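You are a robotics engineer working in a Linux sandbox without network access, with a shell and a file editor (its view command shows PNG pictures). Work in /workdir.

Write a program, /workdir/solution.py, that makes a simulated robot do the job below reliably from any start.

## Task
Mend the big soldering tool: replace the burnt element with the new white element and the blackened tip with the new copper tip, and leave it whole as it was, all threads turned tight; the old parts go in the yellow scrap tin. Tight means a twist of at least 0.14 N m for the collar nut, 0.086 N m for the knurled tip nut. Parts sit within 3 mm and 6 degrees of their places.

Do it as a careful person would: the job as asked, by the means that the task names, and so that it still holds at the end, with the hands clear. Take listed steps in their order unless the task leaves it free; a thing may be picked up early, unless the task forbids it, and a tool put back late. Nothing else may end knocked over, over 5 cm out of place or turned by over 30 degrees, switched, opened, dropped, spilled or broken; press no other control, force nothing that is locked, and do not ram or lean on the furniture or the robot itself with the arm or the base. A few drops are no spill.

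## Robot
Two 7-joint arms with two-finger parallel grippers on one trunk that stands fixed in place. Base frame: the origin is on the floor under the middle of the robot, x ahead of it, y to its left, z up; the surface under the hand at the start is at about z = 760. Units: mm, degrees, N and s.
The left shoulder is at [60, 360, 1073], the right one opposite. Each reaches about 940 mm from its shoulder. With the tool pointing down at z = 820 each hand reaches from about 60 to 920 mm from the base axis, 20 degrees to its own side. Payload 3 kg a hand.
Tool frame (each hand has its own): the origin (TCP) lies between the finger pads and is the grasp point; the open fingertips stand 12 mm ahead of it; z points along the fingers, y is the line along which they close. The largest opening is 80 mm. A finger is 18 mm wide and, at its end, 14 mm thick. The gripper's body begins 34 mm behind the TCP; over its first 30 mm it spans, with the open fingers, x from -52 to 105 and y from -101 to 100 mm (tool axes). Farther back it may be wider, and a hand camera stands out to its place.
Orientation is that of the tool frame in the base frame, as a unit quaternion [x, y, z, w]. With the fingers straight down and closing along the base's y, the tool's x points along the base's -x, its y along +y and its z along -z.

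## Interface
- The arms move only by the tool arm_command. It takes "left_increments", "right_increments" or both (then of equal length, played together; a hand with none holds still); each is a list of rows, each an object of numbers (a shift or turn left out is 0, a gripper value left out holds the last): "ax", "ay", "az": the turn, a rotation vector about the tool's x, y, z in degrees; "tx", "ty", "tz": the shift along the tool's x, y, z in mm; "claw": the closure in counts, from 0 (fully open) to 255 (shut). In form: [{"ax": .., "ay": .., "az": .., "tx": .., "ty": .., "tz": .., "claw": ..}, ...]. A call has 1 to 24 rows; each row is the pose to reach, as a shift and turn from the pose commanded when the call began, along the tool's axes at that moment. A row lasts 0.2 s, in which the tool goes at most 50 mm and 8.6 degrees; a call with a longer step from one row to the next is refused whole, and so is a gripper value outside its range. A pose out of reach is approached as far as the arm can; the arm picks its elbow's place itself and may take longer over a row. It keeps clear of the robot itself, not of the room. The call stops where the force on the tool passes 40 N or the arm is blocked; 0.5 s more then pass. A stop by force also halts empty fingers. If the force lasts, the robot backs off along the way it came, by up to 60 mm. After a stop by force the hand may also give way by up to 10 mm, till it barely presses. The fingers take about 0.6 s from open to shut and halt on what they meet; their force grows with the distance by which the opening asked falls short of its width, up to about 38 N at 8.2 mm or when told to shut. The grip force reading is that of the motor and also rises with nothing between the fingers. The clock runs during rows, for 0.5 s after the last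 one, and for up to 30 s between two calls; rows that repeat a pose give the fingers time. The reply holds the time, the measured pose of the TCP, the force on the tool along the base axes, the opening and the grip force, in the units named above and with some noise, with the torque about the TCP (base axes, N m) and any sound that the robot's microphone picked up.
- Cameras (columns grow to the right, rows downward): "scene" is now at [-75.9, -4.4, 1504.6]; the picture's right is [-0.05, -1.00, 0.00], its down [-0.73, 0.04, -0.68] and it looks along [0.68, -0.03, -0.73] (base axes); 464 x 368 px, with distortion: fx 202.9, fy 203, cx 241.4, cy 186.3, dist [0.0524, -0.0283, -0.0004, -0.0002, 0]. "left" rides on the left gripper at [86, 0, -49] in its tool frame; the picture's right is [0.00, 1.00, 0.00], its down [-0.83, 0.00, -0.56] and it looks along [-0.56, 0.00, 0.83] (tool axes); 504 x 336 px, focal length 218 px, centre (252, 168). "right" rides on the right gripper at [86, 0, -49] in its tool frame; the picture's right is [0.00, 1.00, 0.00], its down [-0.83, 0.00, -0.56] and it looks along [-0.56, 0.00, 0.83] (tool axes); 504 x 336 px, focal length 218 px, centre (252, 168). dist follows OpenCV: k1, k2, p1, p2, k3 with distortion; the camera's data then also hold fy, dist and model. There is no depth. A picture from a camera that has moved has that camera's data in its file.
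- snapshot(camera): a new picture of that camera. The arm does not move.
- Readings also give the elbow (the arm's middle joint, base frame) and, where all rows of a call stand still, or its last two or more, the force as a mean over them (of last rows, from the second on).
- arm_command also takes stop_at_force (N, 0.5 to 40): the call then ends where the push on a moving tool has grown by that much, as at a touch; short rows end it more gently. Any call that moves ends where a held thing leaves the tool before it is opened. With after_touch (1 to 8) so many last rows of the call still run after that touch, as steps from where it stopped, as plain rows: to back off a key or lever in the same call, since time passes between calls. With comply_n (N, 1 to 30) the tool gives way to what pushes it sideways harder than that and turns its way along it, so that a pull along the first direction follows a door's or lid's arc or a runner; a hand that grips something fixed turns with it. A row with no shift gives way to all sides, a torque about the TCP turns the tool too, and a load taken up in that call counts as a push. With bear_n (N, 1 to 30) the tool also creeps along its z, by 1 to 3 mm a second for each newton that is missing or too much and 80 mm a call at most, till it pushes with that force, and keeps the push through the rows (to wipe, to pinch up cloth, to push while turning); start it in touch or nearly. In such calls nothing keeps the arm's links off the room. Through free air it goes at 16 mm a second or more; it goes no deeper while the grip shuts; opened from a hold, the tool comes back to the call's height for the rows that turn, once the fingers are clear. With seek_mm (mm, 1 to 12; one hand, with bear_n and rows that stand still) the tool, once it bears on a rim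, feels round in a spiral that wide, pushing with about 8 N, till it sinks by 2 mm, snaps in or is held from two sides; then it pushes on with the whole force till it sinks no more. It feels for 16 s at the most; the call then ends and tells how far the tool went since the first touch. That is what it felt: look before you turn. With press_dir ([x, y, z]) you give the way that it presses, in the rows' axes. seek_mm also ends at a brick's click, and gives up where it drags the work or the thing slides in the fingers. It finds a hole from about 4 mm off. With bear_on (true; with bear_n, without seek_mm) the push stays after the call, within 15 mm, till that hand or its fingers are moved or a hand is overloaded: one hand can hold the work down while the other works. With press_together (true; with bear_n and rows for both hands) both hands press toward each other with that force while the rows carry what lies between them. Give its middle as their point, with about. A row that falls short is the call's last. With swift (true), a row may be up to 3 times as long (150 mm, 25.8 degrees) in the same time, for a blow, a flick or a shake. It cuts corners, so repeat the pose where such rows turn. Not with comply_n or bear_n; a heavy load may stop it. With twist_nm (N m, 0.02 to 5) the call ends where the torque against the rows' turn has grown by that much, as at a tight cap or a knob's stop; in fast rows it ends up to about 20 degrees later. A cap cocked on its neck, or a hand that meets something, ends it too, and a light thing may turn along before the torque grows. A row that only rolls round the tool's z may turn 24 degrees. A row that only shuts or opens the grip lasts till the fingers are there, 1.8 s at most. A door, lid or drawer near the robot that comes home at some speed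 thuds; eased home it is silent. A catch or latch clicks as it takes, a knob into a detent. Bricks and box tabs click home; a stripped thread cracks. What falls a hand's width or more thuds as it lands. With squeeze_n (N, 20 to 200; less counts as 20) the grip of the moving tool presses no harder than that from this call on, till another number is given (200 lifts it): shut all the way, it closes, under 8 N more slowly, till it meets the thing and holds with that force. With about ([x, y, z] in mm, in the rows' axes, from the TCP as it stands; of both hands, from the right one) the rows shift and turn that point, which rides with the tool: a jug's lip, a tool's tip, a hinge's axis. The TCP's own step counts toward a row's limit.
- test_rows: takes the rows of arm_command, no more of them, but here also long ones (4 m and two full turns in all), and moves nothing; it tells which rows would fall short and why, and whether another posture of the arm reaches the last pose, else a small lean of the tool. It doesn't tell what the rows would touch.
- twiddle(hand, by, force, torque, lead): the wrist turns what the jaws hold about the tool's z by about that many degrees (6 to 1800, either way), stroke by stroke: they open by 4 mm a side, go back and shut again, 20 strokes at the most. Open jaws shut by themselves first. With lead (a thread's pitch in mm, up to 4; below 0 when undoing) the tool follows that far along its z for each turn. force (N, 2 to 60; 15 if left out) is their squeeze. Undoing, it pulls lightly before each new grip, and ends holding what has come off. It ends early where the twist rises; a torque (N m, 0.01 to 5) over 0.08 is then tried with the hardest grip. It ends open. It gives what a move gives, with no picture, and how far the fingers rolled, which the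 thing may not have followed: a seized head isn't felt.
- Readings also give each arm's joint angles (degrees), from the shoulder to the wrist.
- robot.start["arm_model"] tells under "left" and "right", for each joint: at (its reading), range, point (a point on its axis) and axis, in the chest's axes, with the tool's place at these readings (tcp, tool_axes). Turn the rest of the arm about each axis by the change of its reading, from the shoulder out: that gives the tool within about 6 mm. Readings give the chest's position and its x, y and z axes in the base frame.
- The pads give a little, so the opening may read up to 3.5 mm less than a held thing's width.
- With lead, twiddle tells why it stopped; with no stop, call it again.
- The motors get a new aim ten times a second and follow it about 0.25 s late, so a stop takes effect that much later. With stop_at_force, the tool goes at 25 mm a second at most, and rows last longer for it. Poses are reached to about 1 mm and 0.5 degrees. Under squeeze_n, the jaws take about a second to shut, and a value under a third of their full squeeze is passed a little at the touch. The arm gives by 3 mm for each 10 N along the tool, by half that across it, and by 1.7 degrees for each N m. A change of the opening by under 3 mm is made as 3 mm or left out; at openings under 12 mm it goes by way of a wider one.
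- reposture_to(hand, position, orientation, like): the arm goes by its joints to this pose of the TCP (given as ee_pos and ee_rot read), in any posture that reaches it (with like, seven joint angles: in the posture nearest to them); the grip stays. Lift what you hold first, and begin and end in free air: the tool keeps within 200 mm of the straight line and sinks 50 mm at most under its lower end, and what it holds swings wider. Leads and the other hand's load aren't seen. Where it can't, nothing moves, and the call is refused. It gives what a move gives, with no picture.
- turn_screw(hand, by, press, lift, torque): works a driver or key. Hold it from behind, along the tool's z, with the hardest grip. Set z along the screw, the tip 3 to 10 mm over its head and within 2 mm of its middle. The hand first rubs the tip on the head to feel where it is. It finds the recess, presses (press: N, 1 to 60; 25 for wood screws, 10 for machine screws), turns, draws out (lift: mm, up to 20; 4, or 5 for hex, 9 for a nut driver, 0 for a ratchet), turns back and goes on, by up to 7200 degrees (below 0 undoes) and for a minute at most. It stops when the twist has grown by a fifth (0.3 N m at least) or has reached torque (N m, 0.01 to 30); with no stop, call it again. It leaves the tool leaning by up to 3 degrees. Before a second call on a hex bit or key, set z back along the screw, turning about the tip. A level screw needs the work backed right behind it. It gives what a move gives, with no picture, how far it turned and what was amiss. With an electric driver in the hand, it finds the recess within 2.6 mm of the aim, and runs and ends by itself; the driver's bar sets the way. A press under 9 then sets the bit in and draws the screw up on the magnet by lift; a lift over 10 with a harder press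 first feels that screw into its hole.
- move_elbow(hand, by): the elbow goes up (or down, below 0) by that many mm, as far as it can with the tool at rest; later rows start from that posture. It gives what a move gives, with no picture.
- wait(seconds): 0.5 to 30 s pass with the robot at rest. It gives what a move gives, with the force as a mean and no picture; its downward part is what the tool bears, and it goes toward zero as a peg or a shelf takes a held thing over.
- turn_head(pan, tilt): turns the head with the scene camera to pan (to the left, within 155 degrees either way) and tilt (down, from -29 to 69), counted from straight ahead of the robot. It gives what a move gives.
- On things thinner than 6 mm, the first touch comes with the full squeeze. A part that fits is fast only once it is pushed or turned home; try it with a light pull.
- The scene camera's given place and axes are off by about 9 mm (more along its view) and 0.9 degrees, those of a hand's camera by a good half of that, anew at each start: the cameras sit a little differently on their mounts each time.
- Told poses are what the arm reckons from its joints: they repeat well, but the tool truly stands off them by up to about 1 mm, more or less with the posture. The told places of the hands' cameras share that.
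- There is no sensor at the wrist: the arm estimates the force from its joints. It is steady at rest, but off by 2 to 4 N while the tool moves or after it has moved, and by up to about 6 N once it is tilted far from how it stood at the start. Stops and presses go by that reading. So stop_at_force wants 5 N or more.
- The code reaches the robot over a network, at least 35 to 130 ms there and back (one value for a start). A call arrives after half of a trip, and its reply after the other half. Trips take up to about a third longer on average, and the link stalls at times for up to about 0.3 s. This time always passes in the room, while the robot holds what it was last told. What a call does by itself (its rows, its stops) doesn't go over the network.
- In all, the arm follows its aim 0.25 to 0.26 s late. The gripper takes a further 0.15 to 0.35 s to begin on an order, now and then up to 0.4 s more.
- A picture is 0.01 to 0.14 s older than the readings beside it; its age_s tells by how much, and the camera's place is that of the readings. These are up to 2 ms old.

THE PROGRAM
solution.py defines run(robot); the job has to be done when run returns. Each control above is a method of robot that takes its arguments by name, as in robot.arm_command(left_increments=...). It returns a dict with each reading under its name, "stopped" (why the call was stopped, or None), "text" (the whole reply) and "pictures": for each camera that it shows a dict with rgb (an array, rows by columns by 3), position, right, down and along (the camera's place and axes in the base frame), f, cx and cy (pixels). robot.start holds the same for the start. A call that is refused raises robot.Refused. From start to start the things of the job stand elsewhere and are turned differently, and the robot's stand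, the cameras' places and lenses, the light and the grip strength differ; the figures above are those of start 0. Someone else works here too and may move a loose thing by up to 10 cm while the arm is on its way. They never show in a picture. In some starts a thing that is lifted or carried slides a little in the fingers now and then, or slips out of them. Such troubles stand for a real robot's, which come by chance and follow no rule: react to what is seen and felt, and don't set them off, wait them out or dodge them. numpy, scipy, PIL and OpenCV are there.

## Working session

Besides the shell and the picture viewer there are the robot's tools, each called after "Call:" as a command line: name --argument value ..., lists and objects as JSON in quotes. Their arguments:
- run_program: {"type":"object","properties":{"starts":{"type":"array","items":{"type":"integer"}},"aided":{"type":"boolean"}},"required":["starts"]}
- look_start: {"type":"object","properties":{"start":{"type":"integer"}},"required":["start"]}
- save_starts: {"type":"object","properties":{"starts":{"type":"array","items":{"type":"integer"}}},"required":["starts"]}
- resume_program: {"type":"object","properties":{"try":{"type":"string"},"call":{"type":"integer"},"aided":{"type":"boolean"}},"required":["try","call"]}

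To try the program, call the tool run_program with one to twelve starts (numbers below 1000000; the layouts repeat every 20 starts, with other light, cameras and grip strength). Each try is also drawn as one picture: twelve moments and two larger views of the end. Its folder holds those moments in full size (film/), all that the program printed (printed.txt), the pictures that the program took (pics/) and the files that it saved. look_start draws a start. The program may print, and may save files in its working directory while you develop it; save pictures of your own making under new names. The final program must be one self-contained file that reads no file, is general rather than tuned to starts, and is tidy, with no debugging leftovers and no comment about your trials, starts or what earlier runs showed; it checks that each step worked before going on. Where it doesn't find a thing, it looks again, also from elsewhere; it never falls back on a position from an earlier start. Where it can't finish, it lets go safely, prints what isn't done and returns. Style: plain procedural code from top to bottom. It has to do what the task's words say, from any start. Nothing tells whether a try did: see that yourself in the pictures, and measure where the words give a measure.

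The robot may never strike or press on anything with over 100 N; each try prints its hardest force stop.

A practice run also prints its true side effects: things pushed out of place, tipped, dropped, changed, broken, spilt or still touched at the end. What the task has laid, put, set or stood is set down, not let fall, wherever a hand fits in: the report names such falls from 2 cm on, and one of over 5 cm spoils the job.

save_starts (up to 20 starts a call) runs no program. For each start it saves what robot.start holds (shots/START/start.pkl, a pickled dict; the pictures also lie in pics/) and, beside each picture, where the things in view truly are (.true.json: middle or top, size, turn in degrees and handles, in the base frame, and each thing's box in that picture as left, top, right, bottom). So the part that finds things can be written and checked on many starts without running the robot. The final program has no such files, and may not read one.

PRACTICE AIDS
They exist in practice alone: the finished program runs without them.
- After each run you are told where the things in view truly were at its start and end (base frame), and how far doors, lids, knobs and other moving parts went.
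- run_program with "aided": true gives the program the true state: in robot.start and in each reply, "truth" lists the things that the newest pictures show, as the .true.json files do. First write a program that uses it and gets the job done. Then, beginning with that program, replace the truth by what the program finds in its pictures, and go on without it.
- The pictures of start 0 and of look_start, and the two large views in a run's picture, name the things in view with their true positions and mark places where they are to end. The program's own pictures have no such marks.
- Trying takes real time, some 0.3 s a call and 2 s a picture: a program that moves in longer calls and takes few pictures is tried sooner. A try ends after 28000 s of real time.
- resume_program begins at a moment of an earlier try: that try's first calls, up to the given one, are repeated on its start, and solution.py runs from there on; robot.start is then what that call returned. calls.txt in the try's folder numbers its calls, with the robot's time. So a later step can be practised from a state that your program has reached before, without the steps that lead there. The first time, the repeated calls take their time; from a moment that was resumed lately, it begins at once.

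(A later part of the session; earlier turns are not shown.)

```bash
cd /workdir; cat src/a_motion.py src/b_vision.py
```

```text
"""Mend the soldering tool: new element, new tip, old parts into the scrap tin."""
import math

import cv2
import numpy as np
from scipy import ndimage, optimize
from scipy.spatial.transform import Rotation

BEARING_GIVE = 0.47  # mm that the commanded pose leads the hand for each N that it bears with
TABLE_GUESS = 760.0
RIGHT_SHOULDER = np.array([60.0, -360.0, 1073.0])
UP = np.array([0.0, 0.0, 1.0])

S = {}  # the robot, its last readings and what is known of the bench


class GiveUp(Exception):
    """The job cannot be carried on."""


class Dropped(Exception):
    """The part has left the fingers."""


# ---------------------------------------------------------------- moving

def heading(yaw):
    return np.array([math.cos(math.radians(yaw)), math.sin(math.radians(yaw)), 0.0])


def bearing(vector):
    return math.degrees(math.atan2(vector[1], vector[0]))


def wrap(angle, period=360.0):
    return (angle + period / 2) % period - period / 2


def level(point, z):
    return np.array([point[0], point[1], z], float)


def attitude(yaw, tilt=0.0):
    """Tool axes with the fingers down, swung by tilt towards the heading yaw."""
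    return Rotation.from_euler("ZY", [yaw, -tilt], degrees=True).as_matrix() @ np.diag([-1.0, 1.0, -1.0])


def note(reply):
    S["pos"] = np.array(reply["right_ee_pos"], float)
    S["rot"] = Rotation.from_quat(reply["right_ee_rot"]).as_matrix()
    S["force"] = np.array(reply["right_ft_force"], float)
    S["width"] = reply["right_gripper_width"]
    S["reply"] = reply
    return reply


def adopt_measured():
    """Count the following moves from where the hand really is."""
    S["aim"], S["aim_rot"] = S["pos"].copy(), S["rot"].copy()
    S["yaw"] += wrap(bearing(S["rot"][:, 1]) - 90 - S["yaw"])
    S["tilt"] = math.degrees(math.atan2(S["rot"][:, 2] @ heading(S["yaw"]), -S["rot"][2, 2]))


def closure(opening):
    return int(round(255 * (1 - opening / 80)))


def rows_for(poses):
    rows = []
    for point, yaw, tilt in poses:
        shift = S["aim_rot"].T @ (point - S["aim"])
        turn = Rotation.from_matrix(S["aim_rot"].T @ attitude(yaw, tilt)).as_rotvec(degrees=True)
        rows.append(dict(zip(("tx", "ty", "tz", "ax", "ay", "az"), map(float, [*shift, *turn]))))
    return rows


def send(rows, end, **options):
    """Play rows and keep track of the commanded pose. Tells why they stopped, or None."""
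    begin, begin_rot = S["aim"], S["aim_rot"]
    reply = note(S["robot"].arm_command(right_increments=rows, **options))
    S["aim"], S["aim_rot"], S["yaw"], S["tilt"] = end
    why = reply["stopped"]
    if why and "row's line" in why and np.linalg.norm(end[0] - begin) > 0.1:
        way = (end[0] - begin) / np.linalg.norm(end[0] - begin)
        S["aim"] = begin + way * ((S["pos"] - begin) @ way)
    elif why:
        adopt_measured()
    elif "bear_n" in options:
        along = S["aim_rot"][:, 2]
        S["aim"] = S["aim"] + along * ((S["pos"] - S["aim"] - S["force"] * BEARING_GIVE) @ along)
    dbg_move(rows, options)  #DBG
    if "out of reach" in reply["text"]:
        adopt_measured()
        why = "out of reach"
    if S["holding"] and (S["width"] < 3 or "left the tool" in (why or "")):
        raise Dropped
    return why


def follow(poses, opening=None, **options):
    for first in range(0, len(poses), 20):
        part = poses[first:first + 20]
        rows = rows_for(part)
        if opening is not None:
            rows[0]["claw"] = closure(opening)
        point, yaw, tilt = part[-1]
        why = send(rows, (point, attitude(yaw, tilt), yaw, tilt), **options)
        if why:
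            return why
    return None


def line(point, yaw=None, tilt=None, step=40.0):
    point = np.array(point, float)
    yaw = S["yaw"] if yaw is None else yaw
    tilt = S["tilt"] if tilt is None else tilt
    turn = math.hypot(yaw - S["yaw"], tilt - S["tilt"])
    count = max(1, math.ceil(max(np.linalg.norm(point - S["aim"]) / step, turn / 7.5)))
    return [(S["aim"] + (point - S["aim"]) * k, S["yaw"] + (yaw - S["yaw"]) * k, S["tilt"] + (tilt - S["tilt"]) * k)
            for k in np.arange(1, count + 1) / count]


def move(point, yaw=None, tilt=None, step=40.0, **options):
    return follow(line(point, yaw, tilt, step), **options)


def go(point, yaw=None, tilt=None, **options):
    """A move through free air, which nothing may stop."""
    why = move(point, yaw, tilt, **options)
    if why:
        raise GiveUp(f"a move was stopped: {why}")


def settle(point, yaw, tilt=0.0):
    """Go to a pose and work off the lag that the joints' friction leaves."""
    go(point, yaw, tilt)
    for _ in range(3):
        if np.linalg.norm(S["pos"] - point) < 0.45:
            break
        adopt_measured()
        go(point, yaw, tilt)


def roll(angle, **options):
    """Turn about the fingers' own axis; above 0 is anticlockwise from above."""
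    count = math.ceil(abs(angle) / 20)
    rows = [{"az": -angle * (k + 1) / count} for k in range(count)]
    end_rot = S["aim_rot"] @ Rotation.from_euler("z", -angle, degrees=True).as_matrix()
    return send(rows, (S["aim"], end_rot, S["yaw"] + angle, S["tilt"]), **options)


def jaws(opening):
    """Open to that width, or shut with 0. Gives the width reached."""
    if opening:
        S["holding"] = None
    note(S["robot"].arm_command(right_increments=[{"claw": closure(opening)}]))
    dbg_move([opening], {})  #DBG
    return S["width"]


def begin(robot):
    S.clear()
    S.update(robot=robot, yaw=0.0, holding=None, places={}, parked=[], mount=np.zeros(6), table=TABLE_GUESS)
    note(robot.start)
    adopt_measured()


# ---------------------------------------------------------------- seeing

# Outlines as (radius, height): from the foot, over the top, to the rim of the bore.
TIN_SIZE = (120.0, 75.0, 22.0)
SHAPES = {
    "tip nut": [(10.2, 0), (10.2, 13.5), (9.8, 14), (9.8, 17), (6.1, 17)],
    "sleeve": [(6.8, 0), (6.8, 1.2), (5.6, 1.2), (5.6, 18), (4.3, 18)],
    "tip": [(4, 0), (4, 16), (6.8, 16), (6.8, 18), (4.1, 18), (4.1, 38), (0.5, 58)],
    "barrel": [(20, 0), (20, 31), (12.3, 32), (12.3, 34), (6.8, 34), (6.8, 62), (5, 62)],
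    "spacer": [(14, 0), (14, 16), (4.5, 16)],
    "element": [(7, 0), (7, 20), (4.2, 20), (4.2, 66)],
    "tool": [(20, 0), (20, 31), (12.3, 32), (12.3, 59), (6.8, 59), (6.8, 77), (10.2, 77), (10.2, 90.5), (9.8, 94),
             (5.6, 94), (5.6, 107), (4.1, 107), (4.1, 109), (0.5, 129)],
}
HANGING_BARREL = [(20, -25), (20, 6), (12.3, 7), (12.3, 34), (6.8, 34), (6.8, 62), (5, 62)]
COLLAR_ON_TOOL = [(20, 0), (20, 31), (12.3, 32)]
NUT_ON_TOOL = [(10.2, 0), (10.2, 13.5), (9.8, 14), (9.8, 17), (5.8, 17)]


def placed(view, mount):
    """The camera's place and axes, corrected for how it sits on its mount."""
    told = Rotation.from_matrix([view["right"], view["down"], view["along"]]).as_matrix()
    return np.array(view["position"]) + mount[:3] @ told, Rotation.from_rotvec(mount[3:], degrees=True).as_matrix() @ told


def prepared(picture, mount):
    view = dict(picture)
    view["eye"], view["axes"] = placed(view, mount)
    shade = cv2.GaussianBlur(np.log(view["rgb"].astype(np.float32) + 40), (0, 0), 0.7)
    view["slope"] = [np.gradient(shade, axis=axis) for axis in (1, 0)]
    return view


def project(view, points):
    local = (points - view["eye"]) @ view["axes"].T
    flat = local[..., :2] / np.maximum(local[..., 2:], 1.0)
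    if "dist" in view:
        square = np.minimum((flat ** 2).sum(-1, keepdims=True), 3.0)
        flat = flat * (1 + view["dist"][0] * square + view["dist"][1] * square ** 2)
    return (flat * view["f"] + [view["cx"] - 0.5, view["cy"] - 0.5]).astype(np.float32)


def sample(image, pixels, outside=0.0):
    return cv2.remap(image, pixels, None, cv2.INTER_LINEAR, borderValue=(outside,) * 4)


def outline(shape, foot, axis, eye):
    """Points and tangents of the edges that a turned part shows to an eye."""
    shape = np.array(shape, float)
    rise = (eye - foot) @ axis
    front = eye - foot - rise * axis
    reach = np.linalg.norm(front)
    frame = np.array([front / reach, np.cross(axis, front / reach), axis])
    points, tangents = [], []
    for radius, height in shape[shape[:, 0] > 2]:
        angle = np.linspace(0, 2 * np.pi, int(16 + 2 * radius), endpoint=False)
        points.append(np.c_[radius * np.cos(angle), radius * np.sin(angle), np.full(len(angle), height)])
        tangents.append(np.c_[-np.sin(angle), np.cos(angle), 0 * angle])
    for (r0, h0), (r1, h1) in zip(shape, shape[1:]):
        if h1 - h0 > 3:
            slant = (r1 - r0) / (h1 - h0)
            cosine = np.clip((r0 + slant * (rise - h0)) / reach, -1, 1)
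            for sine in np.array([1, -1]) * math.sqrt(1 - cosine ** 2):
                way = np.array([slant * cosine, slant * sine, 1.0])
                steps = np.arange(0.7, h1 - h0, 1.4)[:, None]
                points.append([r0 * cosine, r0 * sine, h0] + steps * way)
                tangents.append(way + 0 * steps)
    points, tangents = np.vstack(points), np.vstack(tangents)
    sight = [reach, 0, rise] - points
    ray = points[:, None] + np.arange(0.7, 110, 0.7)[:, None] * (sight / np.linalg.norm(sight, axis=1)[:, None])[:, None]
    girth = np.interp(ray[..., 2], shape[:, 1] + 1e-6 * np.arange(len(shape)), shape[:, 0], left=0, right=0)
    seen = ~(np.hypot(ray[..., 0], ray[..., 1]) < girth - 0.25).any(1)
    return foot + points[seen] @ frame, tangents[seen] @ frame


def edge_match(view, edges, shifts):
    """For each shift of the edges, how well the picture shows them: 0 not at all, 1 throughout."""
    points, tangents = edges
    along = project(view, points + tangents) - project(view, points)
    along /= np.linalg.norm(along, axis=1)[:, None] + 1e-9
    pixels = project(view, points + shifts[:, None])
    dx, dy = (sample(slope, pixels) for slope in view["slope"])
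    across = np.linalg.norm(dx * along[:, 1:] - dy * along[:, :1], axis=2)
    lengthwise = np.linalg.norm(dx * along[:, :1] + dy * along[:, 1:], axis=2)
    return ((across - lengthwise) / (across + lengthwise + 0.1)).mean(1)


def grid(reach, step):
    steps = np.arange(-round(reach / step), round(reach / step) + 1) * step
    return np.array([(x, y, 0.0) for x in steps for y in steps])


def locate(views, shape, foot, reach=6.0, height_slack=1.0, axis=UP, avoid=()):
    """The foot of a part within reach of a guess, and how well it matches."""
    cells = grid(reach - 15, 30.0) if reach > 20 else np.zeros((1, 3))
    shifts = grid(16.5, 1.5) if reach > 20 else grid(reach, 0.8)
    found = []
    for cell in foot + cells:
        match = np.mean([edge_match(view, outline(shape, cell, axis, view["eye"]), shifts) for view in views], 0)
        for place in avoid:
            match[np.linalg.norm((cell + shifts - place)[:, :2], axis=1) < 12] = -1
        found.append((match.max(), cell + shifts[match.argmax()]))
    results = []
    for _, start in sorted(found, key=lambda entry: -entry[0])[:3]:
        edges = [outline(shape, start, axis, view["eye"]) for view in views]
        shift = np.zeros(3)
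        for step in (1.0, 0.7, 0.5, 0.3, 0.2, 0.1):
            trials = shift + step * (np.indices((5, 5, 5)).reshape(3, -1).T - 2)
            match = np.mean([edge_match(view, edge, trials) for view, edge in zip(views, edges)], 0)
            best = (match - 0.004 * (trials[:, 2] / height_slack) ** 2).argmax()
            shift = trials[best]
        results.append((start + shift, float(match[best])))
    return max(results, key=lambda result: result[1])


def height_of(views, shape, foot, reach=6.0):
    """The height of the foot of a part that stands on a known axis, and how well it matches."""
    shifts = np.arange(-reach, reach, 0.1)[:, None] * UP
    match = np.mean([edge_match(view, outline(shape, foot, UP, view["eye"]), shifts) for view in views], 0)
    return foot[2] + shifts[match.argmax(), 2], float(match.max())


def feature_tracks(views):
    """Rows of (track, view, column, row) for the spots that several pictures share."""
    spots = []
    for view in views:
        grey = cv2.cvtColor(view["rgb"], cv2.COLOR_RGB2GRAY)
        above_fingers = np.zeros_like(grey)
        above_fingers[:int(0.7 * len(grey))] = 255
        finder = cv2.SIFT_create(1200, contrastThreshold=0.02, enable_precise_upscale=True)
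        keys, looks = finder.detectAndCompute(grey, above_fingers)
        pixels = np.array([key.pt for key in keys])
        spots.append((pixels, np.sqrt(looks / looks.sum(1, keepdims=True)), *sight_lines(view, pixels, np.zeros(6))))
    tracks, owner = [], {}
    for i, j in zip(*np.triu_indices(len(views), 1)):
        (_, looks_i, eye_i, rays_i), (_, looks_j, eye_j, rays_j) = spots[i], spots[j]
        normal = np.cross(eye_j - eye_i, rays_i)
        off_plane = np.abs(normal @ rays_j.T) / (np.linalg.norm(normal, axis=1)[:, None] + 1e-9)
        likeness = looks_i @ looks_j.T * (off_plane < 0.08)
        partner = likeness.argmax(1)
        second, first = np.sqrt(np.maximum(2 - 2 * np.partition(likeness, -2, axis=1)[:, -2:], 0)).T
        mutual = likeness.argmax(0)[partner] == np.arange(len(partner))
        for a in np.flatnonzero(mutual & (first < 0.75 * second) & (first < 0.4)):
            track = owner.get((i, a)) or owner.get((j, partner[a]))
            if track is None:
                track = {}
                tracks.append(track)
            track.setdefault(i, a)
            track.setdefault(j, partner[a])
            owner[i, a] = owner[j, partner[a]] = track
    return np.array([(n, i, *spots[i][0][a]) for n, track in enumerate(tracks) for i, a in track.items()])


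def sight_lines(view, pixels, mount):
    eye, axes = placed(view, mount)
    rays = np.c_[(pixels + 0.5 - [view["cx"], view["cy"]]) / view["f"], np.ones(len(pixels))] @ axes
    return eye, rays / np.linalg.norm(rays, axis=1)[:, None]


def triangulate(views, tracks, mount):
    """Each row's point in the room, its distance from the eye and its error in pixels."""
    number = tracks[:, 0].astype(int)
    eyes, rays = np.zeros((2, len(tracks), 3))
    for i, view in enumerate(views):
        rows = tracks[:, 1] == i
        eyes[rows], rays[rows] = sight_lines(view, tracks[rows, 2:], mount)
    across = np.eye(3) - rays[:, :, None] * rays[:, None, :]
    matrix, target = np.zeros((number.max() + 1, 3, 3)) + 1e-9 * np.eye(3), np.zeros((number.max() + 1, 3, 1))
    np.add.at(matrix, number, across)
    np.add.at(target, number, across @ eyes[:, :, None])
    points = np.linalg.solve(matrix, target)[number, :, 0]
    distance = np.linalg.norm(points - eyes, axis=1)
    return points, distance, ((points - eyes) / distance[:, None] - rays) * views[0]["f"]


def calibrate(views):
    """The hand camera's offset on its mount (mm, degrees) and the points that it was found from."""
    tracks, mount = feature_tracks(views), np.zeros(6)
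    usual = np.array([5, 5, 8, 0.5, 0.5, 0.5])
    for gate in (8.0, 2.5, 1.2):
        _, distance, error = triangulate(views, tracks, mount)
        wrong = (np.linalg.norm(error, axis=1) > gate) | (distance < 110) | (distance > 900)
        good = tracks[~np.isin(tracks[:, 0], tracks[wrong, 0])]
        mount = optimize.least_squares(lambda m: np.r_[triangulate(views, good, m)[2].ravel(), 0.3 * m / usual],
                                       mount, loss="soft_l1", f_scale=gate / 5, x_scale=usual).x
    return mount, np.unique(triangulate(views, good, mount)[0], axis=0)
```

```bash
cd /workdir; cat src/c_find.py src/z_debug.py
```

```text
def yellowness(view):
    red, green, blue = np.moveaxis(np.log(view["rgb"].astype(np.float32) + 12), 2, 0)
    yellow = np.minimum(red, green) - blue
    return yellow - np.median(yellow)


def spot_tool(view, table):
    """Where on the bench a dark column with a brass nut stands on light ground, and how clearly."""
    feet = grid(600, 6.0) + [600, 0, table]
    feet = feet.reshape(201, 201, 3)
    side = np.cross(UP, feet - view["eye"])
    side /= np.linalg.norm(side, axis=2, keepdims=True)
    light = cv2.GaussianBlur(np.log(view["rgb"].astype(np.float32).mean(2) + 12), (0, 0), 0.7)
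    yellow = cv2.GaussianBlur(yellowness(view), (0, 0), 0.7)

    def at(image, aside, height):
        return sample(image, project(view, feet + aside * side + height * UP), np.nan)

    brass = at(yellow, 0, 177) - np.maximum.reduce([at(yellow, -22, 177), at(yellow, 22, 177), at(yellow, 0, 120)])
    collar = (at(light, -34, 110) + at(light, 34, 110)) / 2 - np.maximum(at(light, -8, 110), at(light, 8, 110))
    stand = np.maximum(at(light, -75, 0), at(light, 75, 0)) - np.maximum(at(light, -22, 10), at(light, 22, 10))
    clarity = np.nan_to_num(np.minimum.reduce([2 * brass, collar, stand]), nan=-1.0)
    return feet.reshape(-1, 3)[clarity.argmax()], float(clarity.max())


def spot_tin(views, around, reach=260.0):
    """The middle and heading of the yellow tin, and how well it matches."""
    step = 2.0
    side = 2 * round(reach / step) + 1
    places = (grid(reach, step) + around + 0.75 * TIN_SIZE[2] * UP).reshape(side, side, 3)
    votes = np.zeros((side, side), np.float32)
    for view in views:
        yellow = np.clip((yellowness(view) - 0.33) * 8, -1, 1)
        yellow[int(0.72 * len(yellow)):] = 0
        votes += sample(yellow, project(view, places)) / len(views)
    offsets = grid(86, step).reshape(87, 87, 3)
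    best = (-1.0, None, None)
    for yaw in range(0, 180, 4):
        beyond = np.maximum(np.abs(offsets @ heading(yaw)) - TIN_SIZE[0] / 2,
                            np.abs(offsets @ heading(yaw + 90)) - TIN_SIZE[1] / 2)
        inside, margin = beyond < 0, (beyond > 0) & (beyond < 14)
        match = cv2.filter2D(votes, -1, inside / inside.sum() - 0.5 * margin / margin.sum(),
                             borderType=cv2.BORDER_CONSTANT) / 1.5
        if match.max() > best[0]:
            best = (float(match.max()), places.reshape(-1, 3)[match.argmax()], yaw)
    return level(best[1], around[2]), best[2], best[0]


def spot_copper(views, around):
    """The place on the bench where most pictures show an upright copper-red rod."""
    feet = (grid(300, 2.0) + around).reshape(301, 301, 3)
    votes = []
    for view in views:
        red, green, _ = np.moveaxis(np.log(view["rgb"].astype(np.float32) + 30), 2, 0)
        redness = cv2.GaussianBlur(red - green, (0, 0), 0.8)
        votes.append(np.min([sample(redness, project(view, feet + height * UP)) for height in (24, 32, 40)], 0))
    return feet.reshape(-1, 3)[np.mean(votes, 0).argmax()]


def table_height(points):
    heights = np.sort(points[np.abs(points[:, 2] - TABLE_GUESS) < 80, 2])
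    near = np.abs(heights[:, None] - heights) < 3
    return float(np.median(heights[near[near.sum(1).argmax()]]))


def leaning_plane(points, table):
    """The leaflet: a point of it and its normal, which points up and towards the work."""
    points = points[points[:, 2] > table + 15]
    corners = points[np.random.default_rng(0).integers(len(points), size=(3, 1500))]
    normals = np.cross(corners[1] - corners[0], corners[2] - corners[0])
    normals /= np.linalg.norm(normals, axis=1)[:, None] + 1e-9
    near = np.abs(normals @ points.T - (normals * corners[0]).sum(1)[:, None]) < 3
    leaning = (np.abs(normals[:, 2]) > 0.2) & (np.abs(normals[:, 2]) < 0.9)
    sheet = points[near[(near.sum(1) * leaning).argmax()]]
    normal = np.linalg.svd(sheet - sheet.mean(0), full_matrices=False)[2][2]
    return sheet.mean(0), normal * np.sign(normal[2]), len(sheet)

np.set_printoptions(precision=1, suppress=True, linewidth=250)
import sys as _sys, time as _time, pickle as _pickle
_LOG = open('log.txt', 'w'); _D = {'n': 0}; _T = {}; _PK = open('views.pk', 'wb')
_NM = {'tip nut':'knurled tip nut','sleeve':'tip sleeve','old tip':'blackened tip','barrel':'steel barrel','spacer':'ceramic spacer','old element':'burnt element','new element':'white element','new tip':'copper tip','collar':'collar nut'}
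def log(*a): print('  #', *a, file=_LOG, flush=True)
def _out(*a): print(*a, file=_LOG, flush=True)
def dbg_truth(r):
    t = r.get('truth', []); t = t['things'] if isinstance(t, dict) else t; o = []
    for x in t:
        n = x['name']
        if 'size' in x and 'centre' in x and 'dispenser' not in n:
            _T[n] = dict(x, n=_D['n'])
            s = '%s:%d,%d,%d-%d/%d/%d' % (n.split()[-1] if 'element' not in n and n[-3:] not in ('tip','nut') else n.split()[0], *x['centre'][:2], *x['foot_top_z'], x['yaw'], x['tilt'])
            if _D.get(n) != s: o.append(s)
            _D[n] = s
    if o: _out('      T', ' '.join(o))
def dbg_true(name, foot):
    x = _T.get(_NM[name])
    if not x: return ''
    return 'true%s %s yaw %d tilt %d' % ('' if x['n'] == _D['n'] else '(old)', np.r_[x['centre'][:2], x['foot_top_z'][0]] - foot, x['yaw'], x['tilt'])
def dbg_held(tag):
    x = _T.get(_NM[S['holding']])
    if not x: return log('HELD', S['holding'], tag, S['held foot'])
    log('HELD', S['holding'], tag, S['held foot'], 'true-est' + ('' if x['n'] == _D['n'] else '(old)'), S['rot'].T @ (np.r_[x['centre'][:2], x['foot_top_z'][0]] - held_foot()), 'tilt', x['tilt'])
def _who():
    fr = _sys._getframe(2); names = []
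    while fr and len(names) < 3:
        if fr.f_code.co_name not in ('send', 'follow', 'move', 'go', '<listcomp>', '<lambda>', 'photo'): names.append(fr.f_code.co_name)
        if fr.f_code.co_name == 'run': break
        fr = fr.f_back
    return '<'.join(names)
def dbg_move(rows, options):
    r = S['reply']; _D['n'] += 1
    f = lambda v: ','.join('%g' % round(x, 2) for x in v)
    _out(_D['n'], _who(), 'p', f(S['pos']), 'y%.0f t%.0f' % (S['yaw'], S['tilt']), 'e', f(np.round(S['pos'] - S['aim'], 1)), 'er', f(np.round(Rotation.from_matrix(S['rot'] @ S['aim_rot'].T).as_rotvec(degrees=True), 1)),
        'F', f(r['right_ft_force']), 'M', f(r['right_moment']), 'w', S['width'], 'g', r['right_finger_force'], *['%s=%s' % kv for kv in options.items()])
    for l in r['text'].split('\n'):
        if not l.startswith(('t:', 'left_', 'right_', 'chest', 'head', 'pictures', 'left joints', 'right joints', 'truth', 'stops so far')): _out('     |', l[:110])
    dbg_truth(r)
def dbg_snap(reply, cam):
    _D['n'] += 1; who = _who(); _out(_D['n'], 'snap', cam, who); dbg_truth(reply)
    p = dict(reply['pictures'][cam]); p['png'] = cv2.imencode('.png', p.pop('rgb'))[1]
    _pickle.dump(dict(p, n=_D['n'], cam=cam, who=who, S={k: v for k, v in S.items() if k not in ('robot', 'reply')}, truth=dict(_T)), _PK); _PK.flush()
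```

```bash
cd /workdir; cat src/d_job.py
```

```text
# ---------------------------------------------------------------- the bench

# grip: TCP over the foot; width: of the part there; seat: its foot over the bench when built in;
# lead: how far it slides on or in; pull: the most that lifting it may take.
PARTS = {
    "tip nut": dict(shape="tip nut", grip=20.6, width=20.0, seat=172.0, lead=48, pull=9),
    "sleeve": dict(shape="sleeve", grip=16.0, width=11.0, seat=180.0, lead=40, pull=15),
    "old tip": dict(shape="tip", grip=36.0, width=8.0, seat=162.0, lead=16, pull=30),
    "barrel": dict(shape="barrel", grip=58.0, width=13.3, seat=116.0, lead=65, pull=12),
    "spacer": dict(shape="spacer", grip=23.5, width=27.4, seat=100.0, lead=56, pull=30),
    "old element": dict(shape="element", grip=55.0, width=8.0, seat=90.0, lead=10, pull=38),
    "new element": dict(shape="element", grip=55.0, width=8.0, seat=90.0, lead=10, pull=38),
    "new tip": dict(shape="tip", grip=36.0, width=8.0, seat=162.0, lead=16, pull=30),
}
TRAVEL = 260.0  # TCP over the bench at which every carried part clears the tool
RACK_HEIGHT = 18.0
COLLAR_FOOT = 91.0
COLLAR_TRAVEL = 7.0  # from tight to free
NUT_FOOT = 168.0
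SURE_MATCH = 0.22
# Offsets tried in turn where a part catches: along the pads, across them.
NUDGES = [(1, 0), (-1, 0), (0, 1), (0, -1), (2.2, 0), (-2.2, 0), (1.2, 1.2), (-1.2, -1.2), (1.2, -1.2), (-1.2, 1.2),
          (3.5, 0), (-3.5, 0)]
# Spots beside the stand for the parts that go back: towards the leaflet, away from the rack.
SPOTS = [(-60, 130), (-25, 110), (45, 140), (-85, 70), (-15, 165), (-65, 175), (30, 185), (-90, 105)]


def above(point, height):
    return level(point, S["table"] + height)


def on_tool(height):
    return above(S["axis"], height)


def photo(camera="right"):
    reply = S["robot"].snapshot(camera=camera)
    dbg_snap(reply, camera)  #DBG
    return prepared(reply["pictures"][camera], S["mount"] if camera == "right" else np.zeros(6))


def look(point, yaw, tilt=0.0, **options):
    """A picture from that pose, taken at rest."""
    poses = line(point, yaw, tilt)
    why = follow(poses + poses[-1:] * 2, **options)
    if why:
        raise GiveUp(f"a move was stopped: {why}")
    return photo()


def visible_shape(name):
    """The outline of a standing part, less what the rack hides."""
    shape = SHAPES[PARTS[name]["shape"]]
    if name.startswith("new"):
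        return [(radius, max(height, RACK_HEIGHT - 2)) for radius, height in shape[1:]]
    return shape


def clearance(point, yaw, tilt=0.0, opening=30.0, apart_from=None):
    """The least gap between the hand at that pose and what stands on the bench."""
    body = [(x, y, z) for z in (-34, -64, -100) for x in (-32, 0, 32) for y in range(-100, 101, 10)]
    body += [(x, y, z) for z in (-34, -64) for x in (-52, 50, 70, 90, 105) for y in (-30, 0, 30)]
    body += [(x, side * (opening / 2 + out), z) for x in (-9, 9) for side in (-1, 1)
             for out, z in ((0, 12), (14, 12), (18, -10), (35, -30))]
    body = point + np.array(body) @ attitude(yaw, tilt).T
    height = body[:, 2] - S["table"]
    posts = [(S["axis"], 22, 130), (S["axis"], 50, 35)]
    for name, foot in [(name, on_tool(PARTS[name]["seat"])) for name in S["built in"]] + list(S["places"].items()):
        radius, length = np.max(SHAPES[PARTS[name]["shape"]], axis=0)
        if name != apart_from:
            posts.append((foot, radius, foot[2] - S["table"] + length))
    gaps = [np.maximum(np.linalg.norm((body - foot)[:, :2], axis=1) - radius, height - top) for foot, radius, top in posts]
    gaps.append(S["leaflet"] + np.minimum(height * S["lean"], 55) - (body - S["axis"]) @ heading(S["ahead"]))
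    return float(np.min(gaps))


def wrist_can(yaw):
    return -90 <= yaw - S["radial"] <= 180


def free_yaw(point, opening, name):
    """The turn of the hand that leaves most room for gripping at a point."""
    yaws = [S["usual yaw"] + turn for turn in range(-180, 181, 15) if wrist_can(S["usual yaw"] + turn)]
    yaw = max(yaws, key=lambda y: min(clearance(point, y, 0, opening, name), 12) - 0.03 * abs(y - S["usual yaw"]))
    if clearance(point, yaw, 0, opening, name) < 2:
        raise GiveUp(f"there is no room for the hand at the {name}")
    return yaw


def rise():
    """Straight up to travel height, fingers down."""
    go(above(S["aim"], max(TRAVEL, S["aim"][2] - S["table"])))
    go(S["aim"], S["yaw"], 0)


# ---------------------------------------------------------------- finding the things

def park_left_arm():
    reply = S["reply"]
    way = np.array([400.0, 400.0, 1200.0]) - reply["left_ee_pos"]
    way = Rotation.from_quat(reply["left_ee_rot"]).inv().apply(way)
    count = min(24, math.ceil(np.linalg.norm(way) / 40))
    rows = [dict(zip(("tx", "ty", "tz"), map(float, way * (k + 1) / count))) for k in range(count)]
    note(S["robot"].arm_command(left_increments=rows))


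def find_tool_roughly():
    for pan in (None, 0, -30, 30):
        if pan is not None:
            go(level(S["aim"] + [-40, -60, 0], 1200))
            note(S["robot"].turn_head(pan=pan, tilt=45))
        foot, clarity = spot_tool(photo("scene"), S["table"])
        if clarity > 0.5:
            return foot
    raise GiveUp("the soldering tool is not to be seen")


def survey():
    """Find the tool, calibrate the hand camera over it, and find what lies around."""
    S["built in"] = {name for name in PARTS if not name.startswith("new")}
    park_left_arm()
    middle = find_tool_roughly()
    S["radial"] = radial = bearing(middle - RIGHT_SHOULDER)
    go(above(middle, 360), radial - 60, 0, opening=80)
    aside = 60 * heading(radial + 30)
    poses = [(0, 350, -60, 0), (1, 300, -60, 0), (-1, 300, -60, 0), (0, 295, -60, 20), (0, 295, -60, -20)]
    poses += [(0, 285, turn, 0) for turn in (-85, -30, 30, 90, 150)]
    views = [look(above(middle + step * aside, height), radial + turn, tilt) for step, height, turn, tilt in poses]
    S["mount"], points = calibrate(views)
    views = [prepared(view, S["mount"]) for view in views]
    points = points[np.linalg.norm((points - middle)[:, :2], axis=1) < 420]
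    S["table"] = table_height(points)

    foot, match = locate(views[-5:], SHAPES["tool"], above(middle, COLLAR_FOOT), 75)
    if match < SURE_MATCH:
        raise GiveUp("the hand camera does not find the soldering tool")
    S["axis"] = foot
    S["radial"] = radial = bearing(foot - RIGHT_SHOULDER)
    close = look_round_tool(242)
    S["axis"], match = locate(close, SHAPES["tool"], foot, 3)
    S["nut height"] = height_of(close, NUT_ON_TOOL, on_tool(NUT_FOOT))[0]

    spot, normal, count = leaning_plane(points, S["table"])
    S["ahead"] = bearing(-normal)
    S["leaflet"] = (spot - on_tool(0)) @ normal / (heading(S["ahead"]) @ normal)
    S["lean"] = normal[2] / np.linalg.norm(normal[:2])
    S["places"]["new tip"] = spot_copper(views, on_tool(0))
    S["places"]["new element"], element_match = locate(views, visible_shape("new element"), S["places"]["new tip"], 60,
                                                       avoid=[S["places"]["new tip"]])
    S["rack side"] = np.sign((S["places"]["new tip"] - S["axis"]) @ heading(S["ahead"] + 90))
    S["usual yaw"] = S["ahead"] + 35 * S["rack side"]
    S["tin"], _, tin_match = spot_tin(views, on_tool(0))
    log("SURVEY", S["mount"], "table %.1f" % S["table"], "axis", S["axis"], "%.2f" % match, "nut", S["nut height"], "ahead %.1f leaflet %.1f" % (S["ahead"], S["leaflet"]), count, S["places"], "%.2f" % element_match, S["tin"], "%.2f" % tin_match, len(points))  #DBG


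def look_round_tool(height):
    go(on_tool(TRAVEL), S["yaw"], 0)
    return [look(on_tool(height), S["radial"] + turn) for turn in (160, 70, -20)]


def search(name, around):
    """Look over the bench from above for a standing part that is not where it was."""
    rise()
    others = [foot for other, foot in S["places"].items() if other != name] + [S["axis"]]
    for centre, reach in ((around, 75), (around, 150), (S["axis"], 270)):
        views = [look(above(centre, TRAVEL), S["radial"] + turn) for turn in (-60, 30, 120)]
        foot, match = locate(views, visible_shape(name), above(centre, 0), reach, avoid=others)
        log("SEARCH", name, foot, "%.2f" % match)  #DBG
        if match > SURE_MATCH:
            return foot
    raise GiveUp(f"the {name} is not to be found standing on the bench")


def crosswise_pose(foot, yaw, opening, name):
    """The lowest pose over a part from which the hand can look across its gripping turn and swing back."""
    for height in (112, 140, 170, 200, 230):
        for turn in (90, -90, 70, -70):
            sweep = [clearance(above(foot, height), yaw + turn * share, 0, opening, name) for share in np.linspace(0, 1, 7)]
            if wrist_can(yaw + turn) and min(sweep) > 10:
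                return above(foot, height), yaw + turn
    return above(foot, TRAVEL), yaw + (90 if wrist_can(yaw + 90) else -90)


def find_again(name, opening):
    """Measure from two sides where a part stands. The hand ends over it, turned for the grip."""
    part, shape, foot = PARTS[name], visible_shape(name), S["places"][name]
    for _ in range(4):
        yaw = free_yaw(foot + part["grip"] * UP, opening, name)
        point, across = crosswise_pose(foot, yaw, opening, name)
        rise()
        go(above(foot, TRAVEL), across, 0, opening=opening)
        views = [look(point, across)]
        seen, match = locate(views, shape, foot, 8)
        log("HIGH", name, seen - foot, "%.2f" % match, point[2], across, yaw)  #DBG
        if match > SURE_MATCH - 0.04:
            go(point, yaw, 0)
            views.append(look(level(seen, foot[2] + shape[-1][1] + 36), yaw))
            seen, match = locate(views, shape, level(seen, foot[2]), 4)
            log("CLOSE", name, seen, seen - foot, "%.2f" % match, dbg_true(name, seen))  #DBG
            if match > SURE_MATCH:
                S["places"][name] = seen
                return seen, yaw
        foot = search(name, foot)
    raise GiveUp(f"the {name} is not to be found")


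# ---------------------------------------------------------------- handling parts

def hand_for(foot, yaw):
    """Where the TCP must be for the held part to stand at foot."""
    return foot - attitude(yaw) @ S["held foot"]


def held_foot():
    return S["pos"] + S["rot"] @ S["held foot"]


def take(name):
    """Grip a part and lift it to travel height. False if it is held fast."""
    part = PARTS[name]
    opening = part["width"] + 16
    if name in S["places"]:
        foot, yaw = find_again(name, opening)
    else:
        foot, yaw = on_tool(part["seat"]), S["usual yaw"]
        if np.linalg.norm((S["aim"] - foot)[:2]) > 5:
            rise()
        go(level(foot, max(S["aim"][2], foot[2] + part["grip"] + 30)), opening=opening)
        go(S["aim"], yaw, 0)
    point = foot + part["grip"] * UP
    settle(point + 22 * UP, yaw)
    blocked = move(point, yaw, 0, step=5, stop_at_force=8)
    if blocked or abs(jaws(0) - part["width"]) > 2.2:
        log("MISSED", name, blocked, S["width"])  #DBG
        jaws(opening)
        S["places"].setdefault(name, on_tool(0))
        raise Dropped
    S["holding"] = name
    S["held foot"] = S["rot"].T @ (foot - S["pos"]) * [1, 0, 1]
    dbg_held("grip")  #DBG
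    start = S["aim"]
    if move(start + 6 * UP, step=1, stop_at_force=part["pull"]) or move(start + 40 * UP, step=4, stop_at_force=part["pull"]):
        go(start)
        jaws(opening)
        return False
    go(above(start, TRAVEL), step=25)
    S["places"].pop(name, None)
    S["built in"].discard(name)
    return True


def check_hold():
    """See how the part really sits in the fingers."""
    name = S["holding"]
    shape = HANGING_BARREL if name == "barrel" else SHAPES[PARTS[name]["shape"]]
    view = look(S["aim"], S["yaw"])
    seen, match = locate([view], shape, held_foot(), 4, height_slack=3)
    log("HOLD", name, S["rot"].T @ (seen - held_foot()), "%.2f" % match)  #DBG
    dbg_held("look")  #DBG
    return view


def lower(foot, yaw, lead):
    """Bring the held part down by touch. Gives how far it stopped above foot."""
    point = hand_for(foot, yaw)
    go(level(point, S["aim"][2]), yaw, 0)
    go(point + (lead + 20) * UP)
    adopt_measured()
    settle(point + (lead + 8) * UP, yaw)
    if not move(point + 3 * UP, step=1.25, stop_at_force=6):
        move(point - 6 * UP, step=1, stop_at_force=5)
    dbg_held("down %.1f" % (S["pos"][2] - point[2]))  #DBG
    return S["pos"][2] - point[2]


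def release():
    jaws(S["width"] + 16)


def park(name):
    """Stand the held part on a free spot beside the stand."""
    for forward, aside in SPOTS[len(S["parked"]):] + SPOTS[:len(S["parked"])]:
        foot = on_tool(0) + forward * heading(S["ahead"]) - aside * S["rack side"] * heading(S["ahead"] + 90)
        if min(np.linalg.norm((foot - other)[:2]) for other in S["places"].values()) < 36:
            continue
        yaw = free_yaw(foot + PARTS[name]["grip"] * UP, S["width"] + 16, name)
        go(above(foot, TRAVEL), yaw, 0)
        tin, _, match = spot_tin([check_hold()], foot, 130)
        if match > 0.4 and np.linalg.norm(tin - foot) < 110:
            continue
        if abs(lower(foot, yaw, 26 if name == "barrel" else 0)) < 4.5:
            S["places"][name] = above(held_foot(), 0)
            S["parked"].append(name)
            release()
            rise()
            return
        rise()
    raise GiveUp(f"there is no free spot for the {name}")


def feel_in(name, yaw):
    """Lower the held part onto its seat, feeling for the way where it catches. Tells whether it got there."""
    foot = on_tool(PARTS[name]["seat"])
    high = lower(foot, yaw, PARTS[name]["lead"])
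    for forward, aside in NUDGES:
        if high < 3:
            return True
        log("CAUGHT", name, "%.1f" % high)  #DBG
        if PARTS[name]["lead"] > 30 and name != "barrel":
            send([{}, {}], (S["aim"], S["aim_rot"], yaw, 0), bear_n=8, seek_mm=3)
            adopt_measured()
        if held_foot()[2] - foot[2] > high - 3:
            point = hand_for(foot + forward * heading(yaw) + aside * heading(yaw + 90), yaw)
            go(S["aim"] + 5 * UP, step=2.5)
            settle(level(point, S["aim"][2]), yaw)
        move(level(S["aim"], hand_for(foot, yaw)[2] - 6), step=1, stop_at_force=5)
        high = held_foot()[2] - foot[2]
        dbg_held("again %.1f" % high)  #DBG
    return high < 3


def build_in(name):
    """Put the held part in its place on the tool."""
    part = PARTS[name]
    yaw = S["usual yaw"]
    foot = on_tool(part["seat"])
    go(on_tool(TRAVEL), yaw, 0)
    check_hold()
    if not feel_in(name, yaw):
        raise GiveUp(f"the {name} does not go into its place")
    if name == "new element":
        move(S["aim"] - 10 * UP, step=0.6, stop_at_force=26)
        dbg_held("pushed")  #DBG
        go(S["aim"] + 5 * UP, step=2)
    release()
    S["built in"].add(name)
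    view = look(on_tool(part["seat"] + SHAPES[part["shape"]][-1][1] + 45), yaw)
    log("BUILT", name, "%.1f %.2f" % tuple(np.array(height_of([view], SHAPES[part["shape"]], foot)) - [foot[2], 0]), dbg_true(name, foot))  #DBG


def tin_approach(tin, tin_yaw, length):
    """A leaning pose of the hand from which a rod tips over along the tin, and that the arm can take."""
    choices = []
    for turn in (0, 10, -10, 20, -20, 30, -30):
        for yaw in tin_yaw + turn + 180 * np.arange(-2, 3):
            for tilt in (-30, -20):
                point = tin + 4 * UP - 25 * heading(yaw) - length * attitude(yaw, tilt)[:, 2]
                gap = clearance(point, yaw, tilt)
                if wrist_can(yaw) and gap > 6:
                    choices.append((min(gap, 25) - 0.2 * abs(turn) - 0.5 * (tilt + 30), point, yaw, tilt))
    for _, point, yaw, tilt in sorted(choices, key=lambda choice: -choice[0]):
        route = [(above(point, TRAVEL), (S["yaw"] + yaw) / 2, 0), (above(point, TRAVEL), yaw, 0),
                 (above(point, 130), yaw, tilt), (point, yaw, tilt)]
        if "fall short" not in S["robot"].test_rows(right_increments=rows_for(route))["text"]:
            return point, yaw, tilt
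    raise GiveUp("the scrap tin cannot be reached")


def find_tin():
    rise()
    for centre, turns, reach in ((S["tin"], (0,), 130), (S["axis"], (-60, 30, 120), 300)):
        views = [look(above(centre, TRAVEL), S["usual yaw"] + turn if len(turns) == 1 else S["radial"] + turn) for turn in turns]
        tin, yaw, match = spot_tin(views, above(centre, 0), reach)
        log("TIN", tin, yaw, "%.2f" % match)  #DBG
        if match > 0.45:
            S["tin"] = tin
            return tin, yaw, views[0]
    raise GiveUp("the scrap tin is not to be seen")


def scrap(name):
    """Lay the held rod into the tin."""
    for _ in range(4):
        tin, tin_yaw, _ = find_tin()
        point, yaw, tilt = tin_approach(tin, tin_yaw, S["held foot"][2])
        go(above(point, TRAVEL), yaw, 0)
        view = look(above(point, 130), yaw, tilt)
        seen, seen_yaw, match = spot_tin([view], tin, 130)
        log("TIN2", seen - tin, seen_yaw, "%.2f" % match, yaw, tilt)  #DBG
        if match > 0.45 and np.linalg.norm(seen - tin) < 14 and abs(wrap(seen_yaw - tin_yaw, 180)) < 15:
            point = point + seen - tin
            if not move(point + 12 * UP, step=5, stop_at_force=6):
                move(point - 8 * UP, step=1, stop_at_force=5)
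            log("TIN3", S["pos"] - point, spot_tin([photo()], seen, 130), seen)  #DBG
            if S["pos"][2] - point[2] < 14:
                break
        go(above(S["aim"], 130))
        go(above(S["aim"], TRAVEL), yaw, 0)
    else:
        raise GiveUp("the way into the scrap tin is blocked")
    jaws(30)
    go(S["aim"] - 20 * S["aim_rot"][:, 2] + 30 * UP)
    view = look(above(point, 130), yaw, tilt)
    go(above(point, TRAVEL), yaw, 0)


def transfer(name, deliver, loosen=None):
    """Take a part and deliver it; after a slip, find it and begin again."""
    for _ in range(7):
        try:
            if take(name):
                deliver(name)
                return
        except Dropped:
            if S["holding"]:
                log("DROPPED", name, S["pos"], dbg_true(name, S["pos"]))  #DBG
                S["holding"] = None
                adopt_measured()
                if np.linalg.norm((S["pos"] - S["axis"])[:2]) > 12:
                    S["places"][name] = above(S["pos"] + S["rot"] @ S["held foot"], 0)
            rise()
        if loosen and name not in S["places"]:
            loosen()
    raise GiveUp(f"the {name} could not be moved")


# ---------------------------------------------------------------- the threads

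def turn_nut(way, presses, height):
    """Half turns of the tip nut, way 1 undoing; pressing on it keeps the barrel from spinning along."""
    yaw = S["radial"] + 70 - 90 * way
    if np.linalg.norm((S["aim"] - S["axis"])[:2]) > 5:
        rise()
    go(on_tool(max(S["aim"][2] - S["table"], 215)), opening=32)
    go(S["aim"], yaw, 0)
    for press in presses:
        settle(on_tool(height + PARTS["tip nut"]["grip"]), yaw)
        if abs(jaws(0) - PARTS["tip nut"]["width"]) > 2.2:
            raise GiveUp("the tip nut is not on the tool")
        roll(180 * way, bear_n=press)
        jaws(32)
        height = min(max(height + 0.5 * way, NUT_FOOT), PARTS["tip nut"]["seat"])
        go(above(S["aim"], height + PARTS["tip nut"]["grip"] + 1))
        roll(-180 * way)


def at_collar(yaw, lift):
    return on_tool(COLLAR_FOOT + 27 + lift) - 3 * heading(yaw), yaw, 45.0


def collar_sector():
    """The headings between which the leaning hand swings clear of rack and leaflet."""
    low = S["radial"] + 58
    return low, min(low + 90, S["ahead"] + 205)


def swing(begin_yaw, end_yaw, begin_lift, end_lift, **options):
    count = max(1, math.ceil(abs(end_yaw - begin_yaw) / 7))
    shares = np.arange(1, count + 1) / count
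    return follow([at_collar(begin_yaw + (end_yaw - begin_yaw) * k, begin_lift + (end_lift - begin_lift) * k)
                   for k in shares], **options)


def collar_height(yaw):
    """Look at the collar from the side. Gives its foot's height over the bench."""
    point, _, tilt = at_collar(yaw, 0)
    view = look(point - 70 * attitude(yaw, tilt)[:, 2], yaw, tilt, opening=58)
    height, match = height_of([view], COLLAR_ON_TOOL, on_tool(COLLAR_FOOT), 12)
    log("COLLAR", "%.1f %.2f" % (height - S["table"], match), dbg_true("collar", on_tool(COLLAR_FOOT)))  #DBG
    return height - S["table"]


def enter_collar(yaw):
    """Come at the collar from the side. Gives its height."""
    point, _, tilt = at_collar(yaw, 0)
    rise()
    go(on_tool(TRAVEL + 10), yaw, 0)
    go(above(point - 70 * attitude(yaw, tilt)[:, 2], TRAVEL - 10), yaw, tilt, opening=58)
    return collar_height(yaw)


def close_in(yaw, lift):
    point, _, tilt = at_collar(yaw, lift)
    go(point - 20 * attitude(yaw, tilt)[:, 2])
    adopt_measured()
    go(point, yaw, tilt, step=5, stop_at_force=12)


def grip_collar():
    if abs(jaws(0) - 39) > 3:
        raise GiveUp("the collar nut is not between the fingers")


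def back_off_collar():
    jaws(58)
    go(S["aim"] - 70 * S["aim_rot"][:, 2])


def leave_collar():
    go(above(S["aim"], TRAVEL - 10))
    go(on_tool(TRAVEL + 10), S["yaw"], 0)


def undo_collar():
    """Unscrew the collar until a light pull lifts it."""
    low, high = collar_sector()
    height = enter_collar(low)
    S.setdefault("collar height", height)
    lift = min(max(height - S["collar height"], 0), COLLAR_TRAVEL)
    close_in(low, lift)
    turned = 0
    while True:
        grip_collar()
        turned += high - low
        raised = min(COLLAR_TRAVEL, lift + (high - low) / 180)
        swing(low, high, lift, raised)
        lift = raised
        if lift >= COLLAR_TRAVEL:
            if not move(S["aim"] + 4 * UP, step=1, stop_at_force=8):
                move(S["aim"] - 4 * UP, step=1, stop_at_force=6)
                break
            move(*at_collar(high, lift))
        if turned > 2600:
            raise GiveUp("the collar nut does not come free")
        jaws(54)
        swing(high, low, lift, lift)
    log("UNDONE", turned)  #DBG
    back_off_collar()
    leave_collar()


def tighten_collar():
    """Screw the collar down until it resists two grips in a row, and see that it is as low as it was."""
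    low, high = collar_sector()
    height = enter_collar(high)
    for _ in range(3):
        lift = min(max(height - S["collar height"], 0), COLLAR_TRAVEL)
        to_go, resisted = 180 * lift + 360, 0
        close_in(high, lift)
        while to_go > 0 and resisted < 2:
            grip_collar()
            lowered = max(0, lift - (high - low) / 180)
            resisted = resisted + 1 if swing(high, low, lift, lowered, twist_nm=0.6) else 0
            to_go -= high - S["yaw"]
            lift = max(0, lift - (high - S["yaw"]) / 180)
            log("TIGHTEN", to_go, resisted, S["reply"]["right_moment"], dbg_true("collar", on_tool(COLLAR_FOOT)))  #DBG
            jaws(54)
            swing(S["yaw"], high, lift, lift)
        back_off_collar()
        height = collar_height(high)
        if height < S["collar height"] + 1.2:
            leave_collar()
            return
    raise GiveUp("the collar nut does not go down its thread")


def tighten_nut():
    """Screw the tip nut down, tighten it against the pressed barrel, and see that it is as low as it was."""
    strokes, height = 10, PARTS["tip nut"]["seat"]
    for _ in range(3):
        turn_nut(-1, [8] * strokes + [20, 20], height)
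        seen, match = height_of(look_round_tool(242), NUT_ON_TOOL, on_tool(NUT_FOOT))
        log("NUT", "%.1f %.2f" % (seen - S["nut height"], match), dbg_true("tip nut", on_tool(NUT_FOOT)))  #DBG
        if seen < S["nut height"] + 1.0:
            return
        strokes, height = math.ceil(2 * (seen - S["nut height"])) + 1, NUT_FOOT + seen - S["nut height"]
    raise GiveUp("the tip nut does not go down its thread")


# ---------------------------------------------------------------- the job

def remove_nut():
    turn_nut(1, [25] + [10] * 8, NUT_FOOT)
    transfer("tip nut", park, lambda: turn_nut(1, [30, 15, 10], NUT_FOOT + 2))


def let_go():
    """Set down what the hand holds and take the hand clear."""
    try:
        if S["holding"]:
            rise()
            park(S["holding"])
        if S["tilt"] > 30:
            back_off_collar()
        elif S["width"] < 60:
            release()
        rise()
    except (GiveUp, Dropped, S["robot"].Refused) as trouble:
        print(f"The hand could not be cleared: {trouble}")


def run(robot):
    begin(robot)
    steps = [
        ("find the tool and the parts", survey),
        ("take off the tip nut", remove_nut),
        ("take off the sleeve", lambda: transfer("sleeve", park)),
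        ("scrap the blackened tip", lambda: transfer("old tip", scrap)),
        ("undo the collar nut", undo_collar),
        ("lift off barrel, shield and collar", lambda: transfer("barrel", park, undo_collar)),
        ("take off the spacer", lambda: transfer("spacer", park)),
        ("scrap the burnt element", lambda: transfer("old element", scrap)),
        ("fit the white element", lambda: transfer("new element", build_in)),
        ("put back the spacer", lambda: transfer("spacer", build_in)),
        ("put back barrel, shield and collar", lambda: transfer("barrel", build_in)),
        ("tighten the collar nut", tighten_collar),
        ("fit the copper tip", lambda: transfer("new tip", build_in)),
        ("put back the sleeve", lambda: transfer("sleeve", build_in)),
        ("put back the tip nut", lambda: transfer("tip nut", build_in)),
        ("tighten the tip nut", tighten_nut),
    ]
    for done, (title, step) in enumerate(steps):
        log("STEP", title)  #DBG
        try:
            step()
        except (GiveUp, robot.Refused) as trouble:
            log("GIVEUP", trouble)  #DBG
            let_go()
            print(f"Stopped because {trouble}. Not done: " + "; ".join(title for title, _ in steps[done:]) + ".")
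            return
    go(on_tool(TRAVEL + 80))
    print("The soldering tool is mended and the old parts are in the scrap tin.")
```

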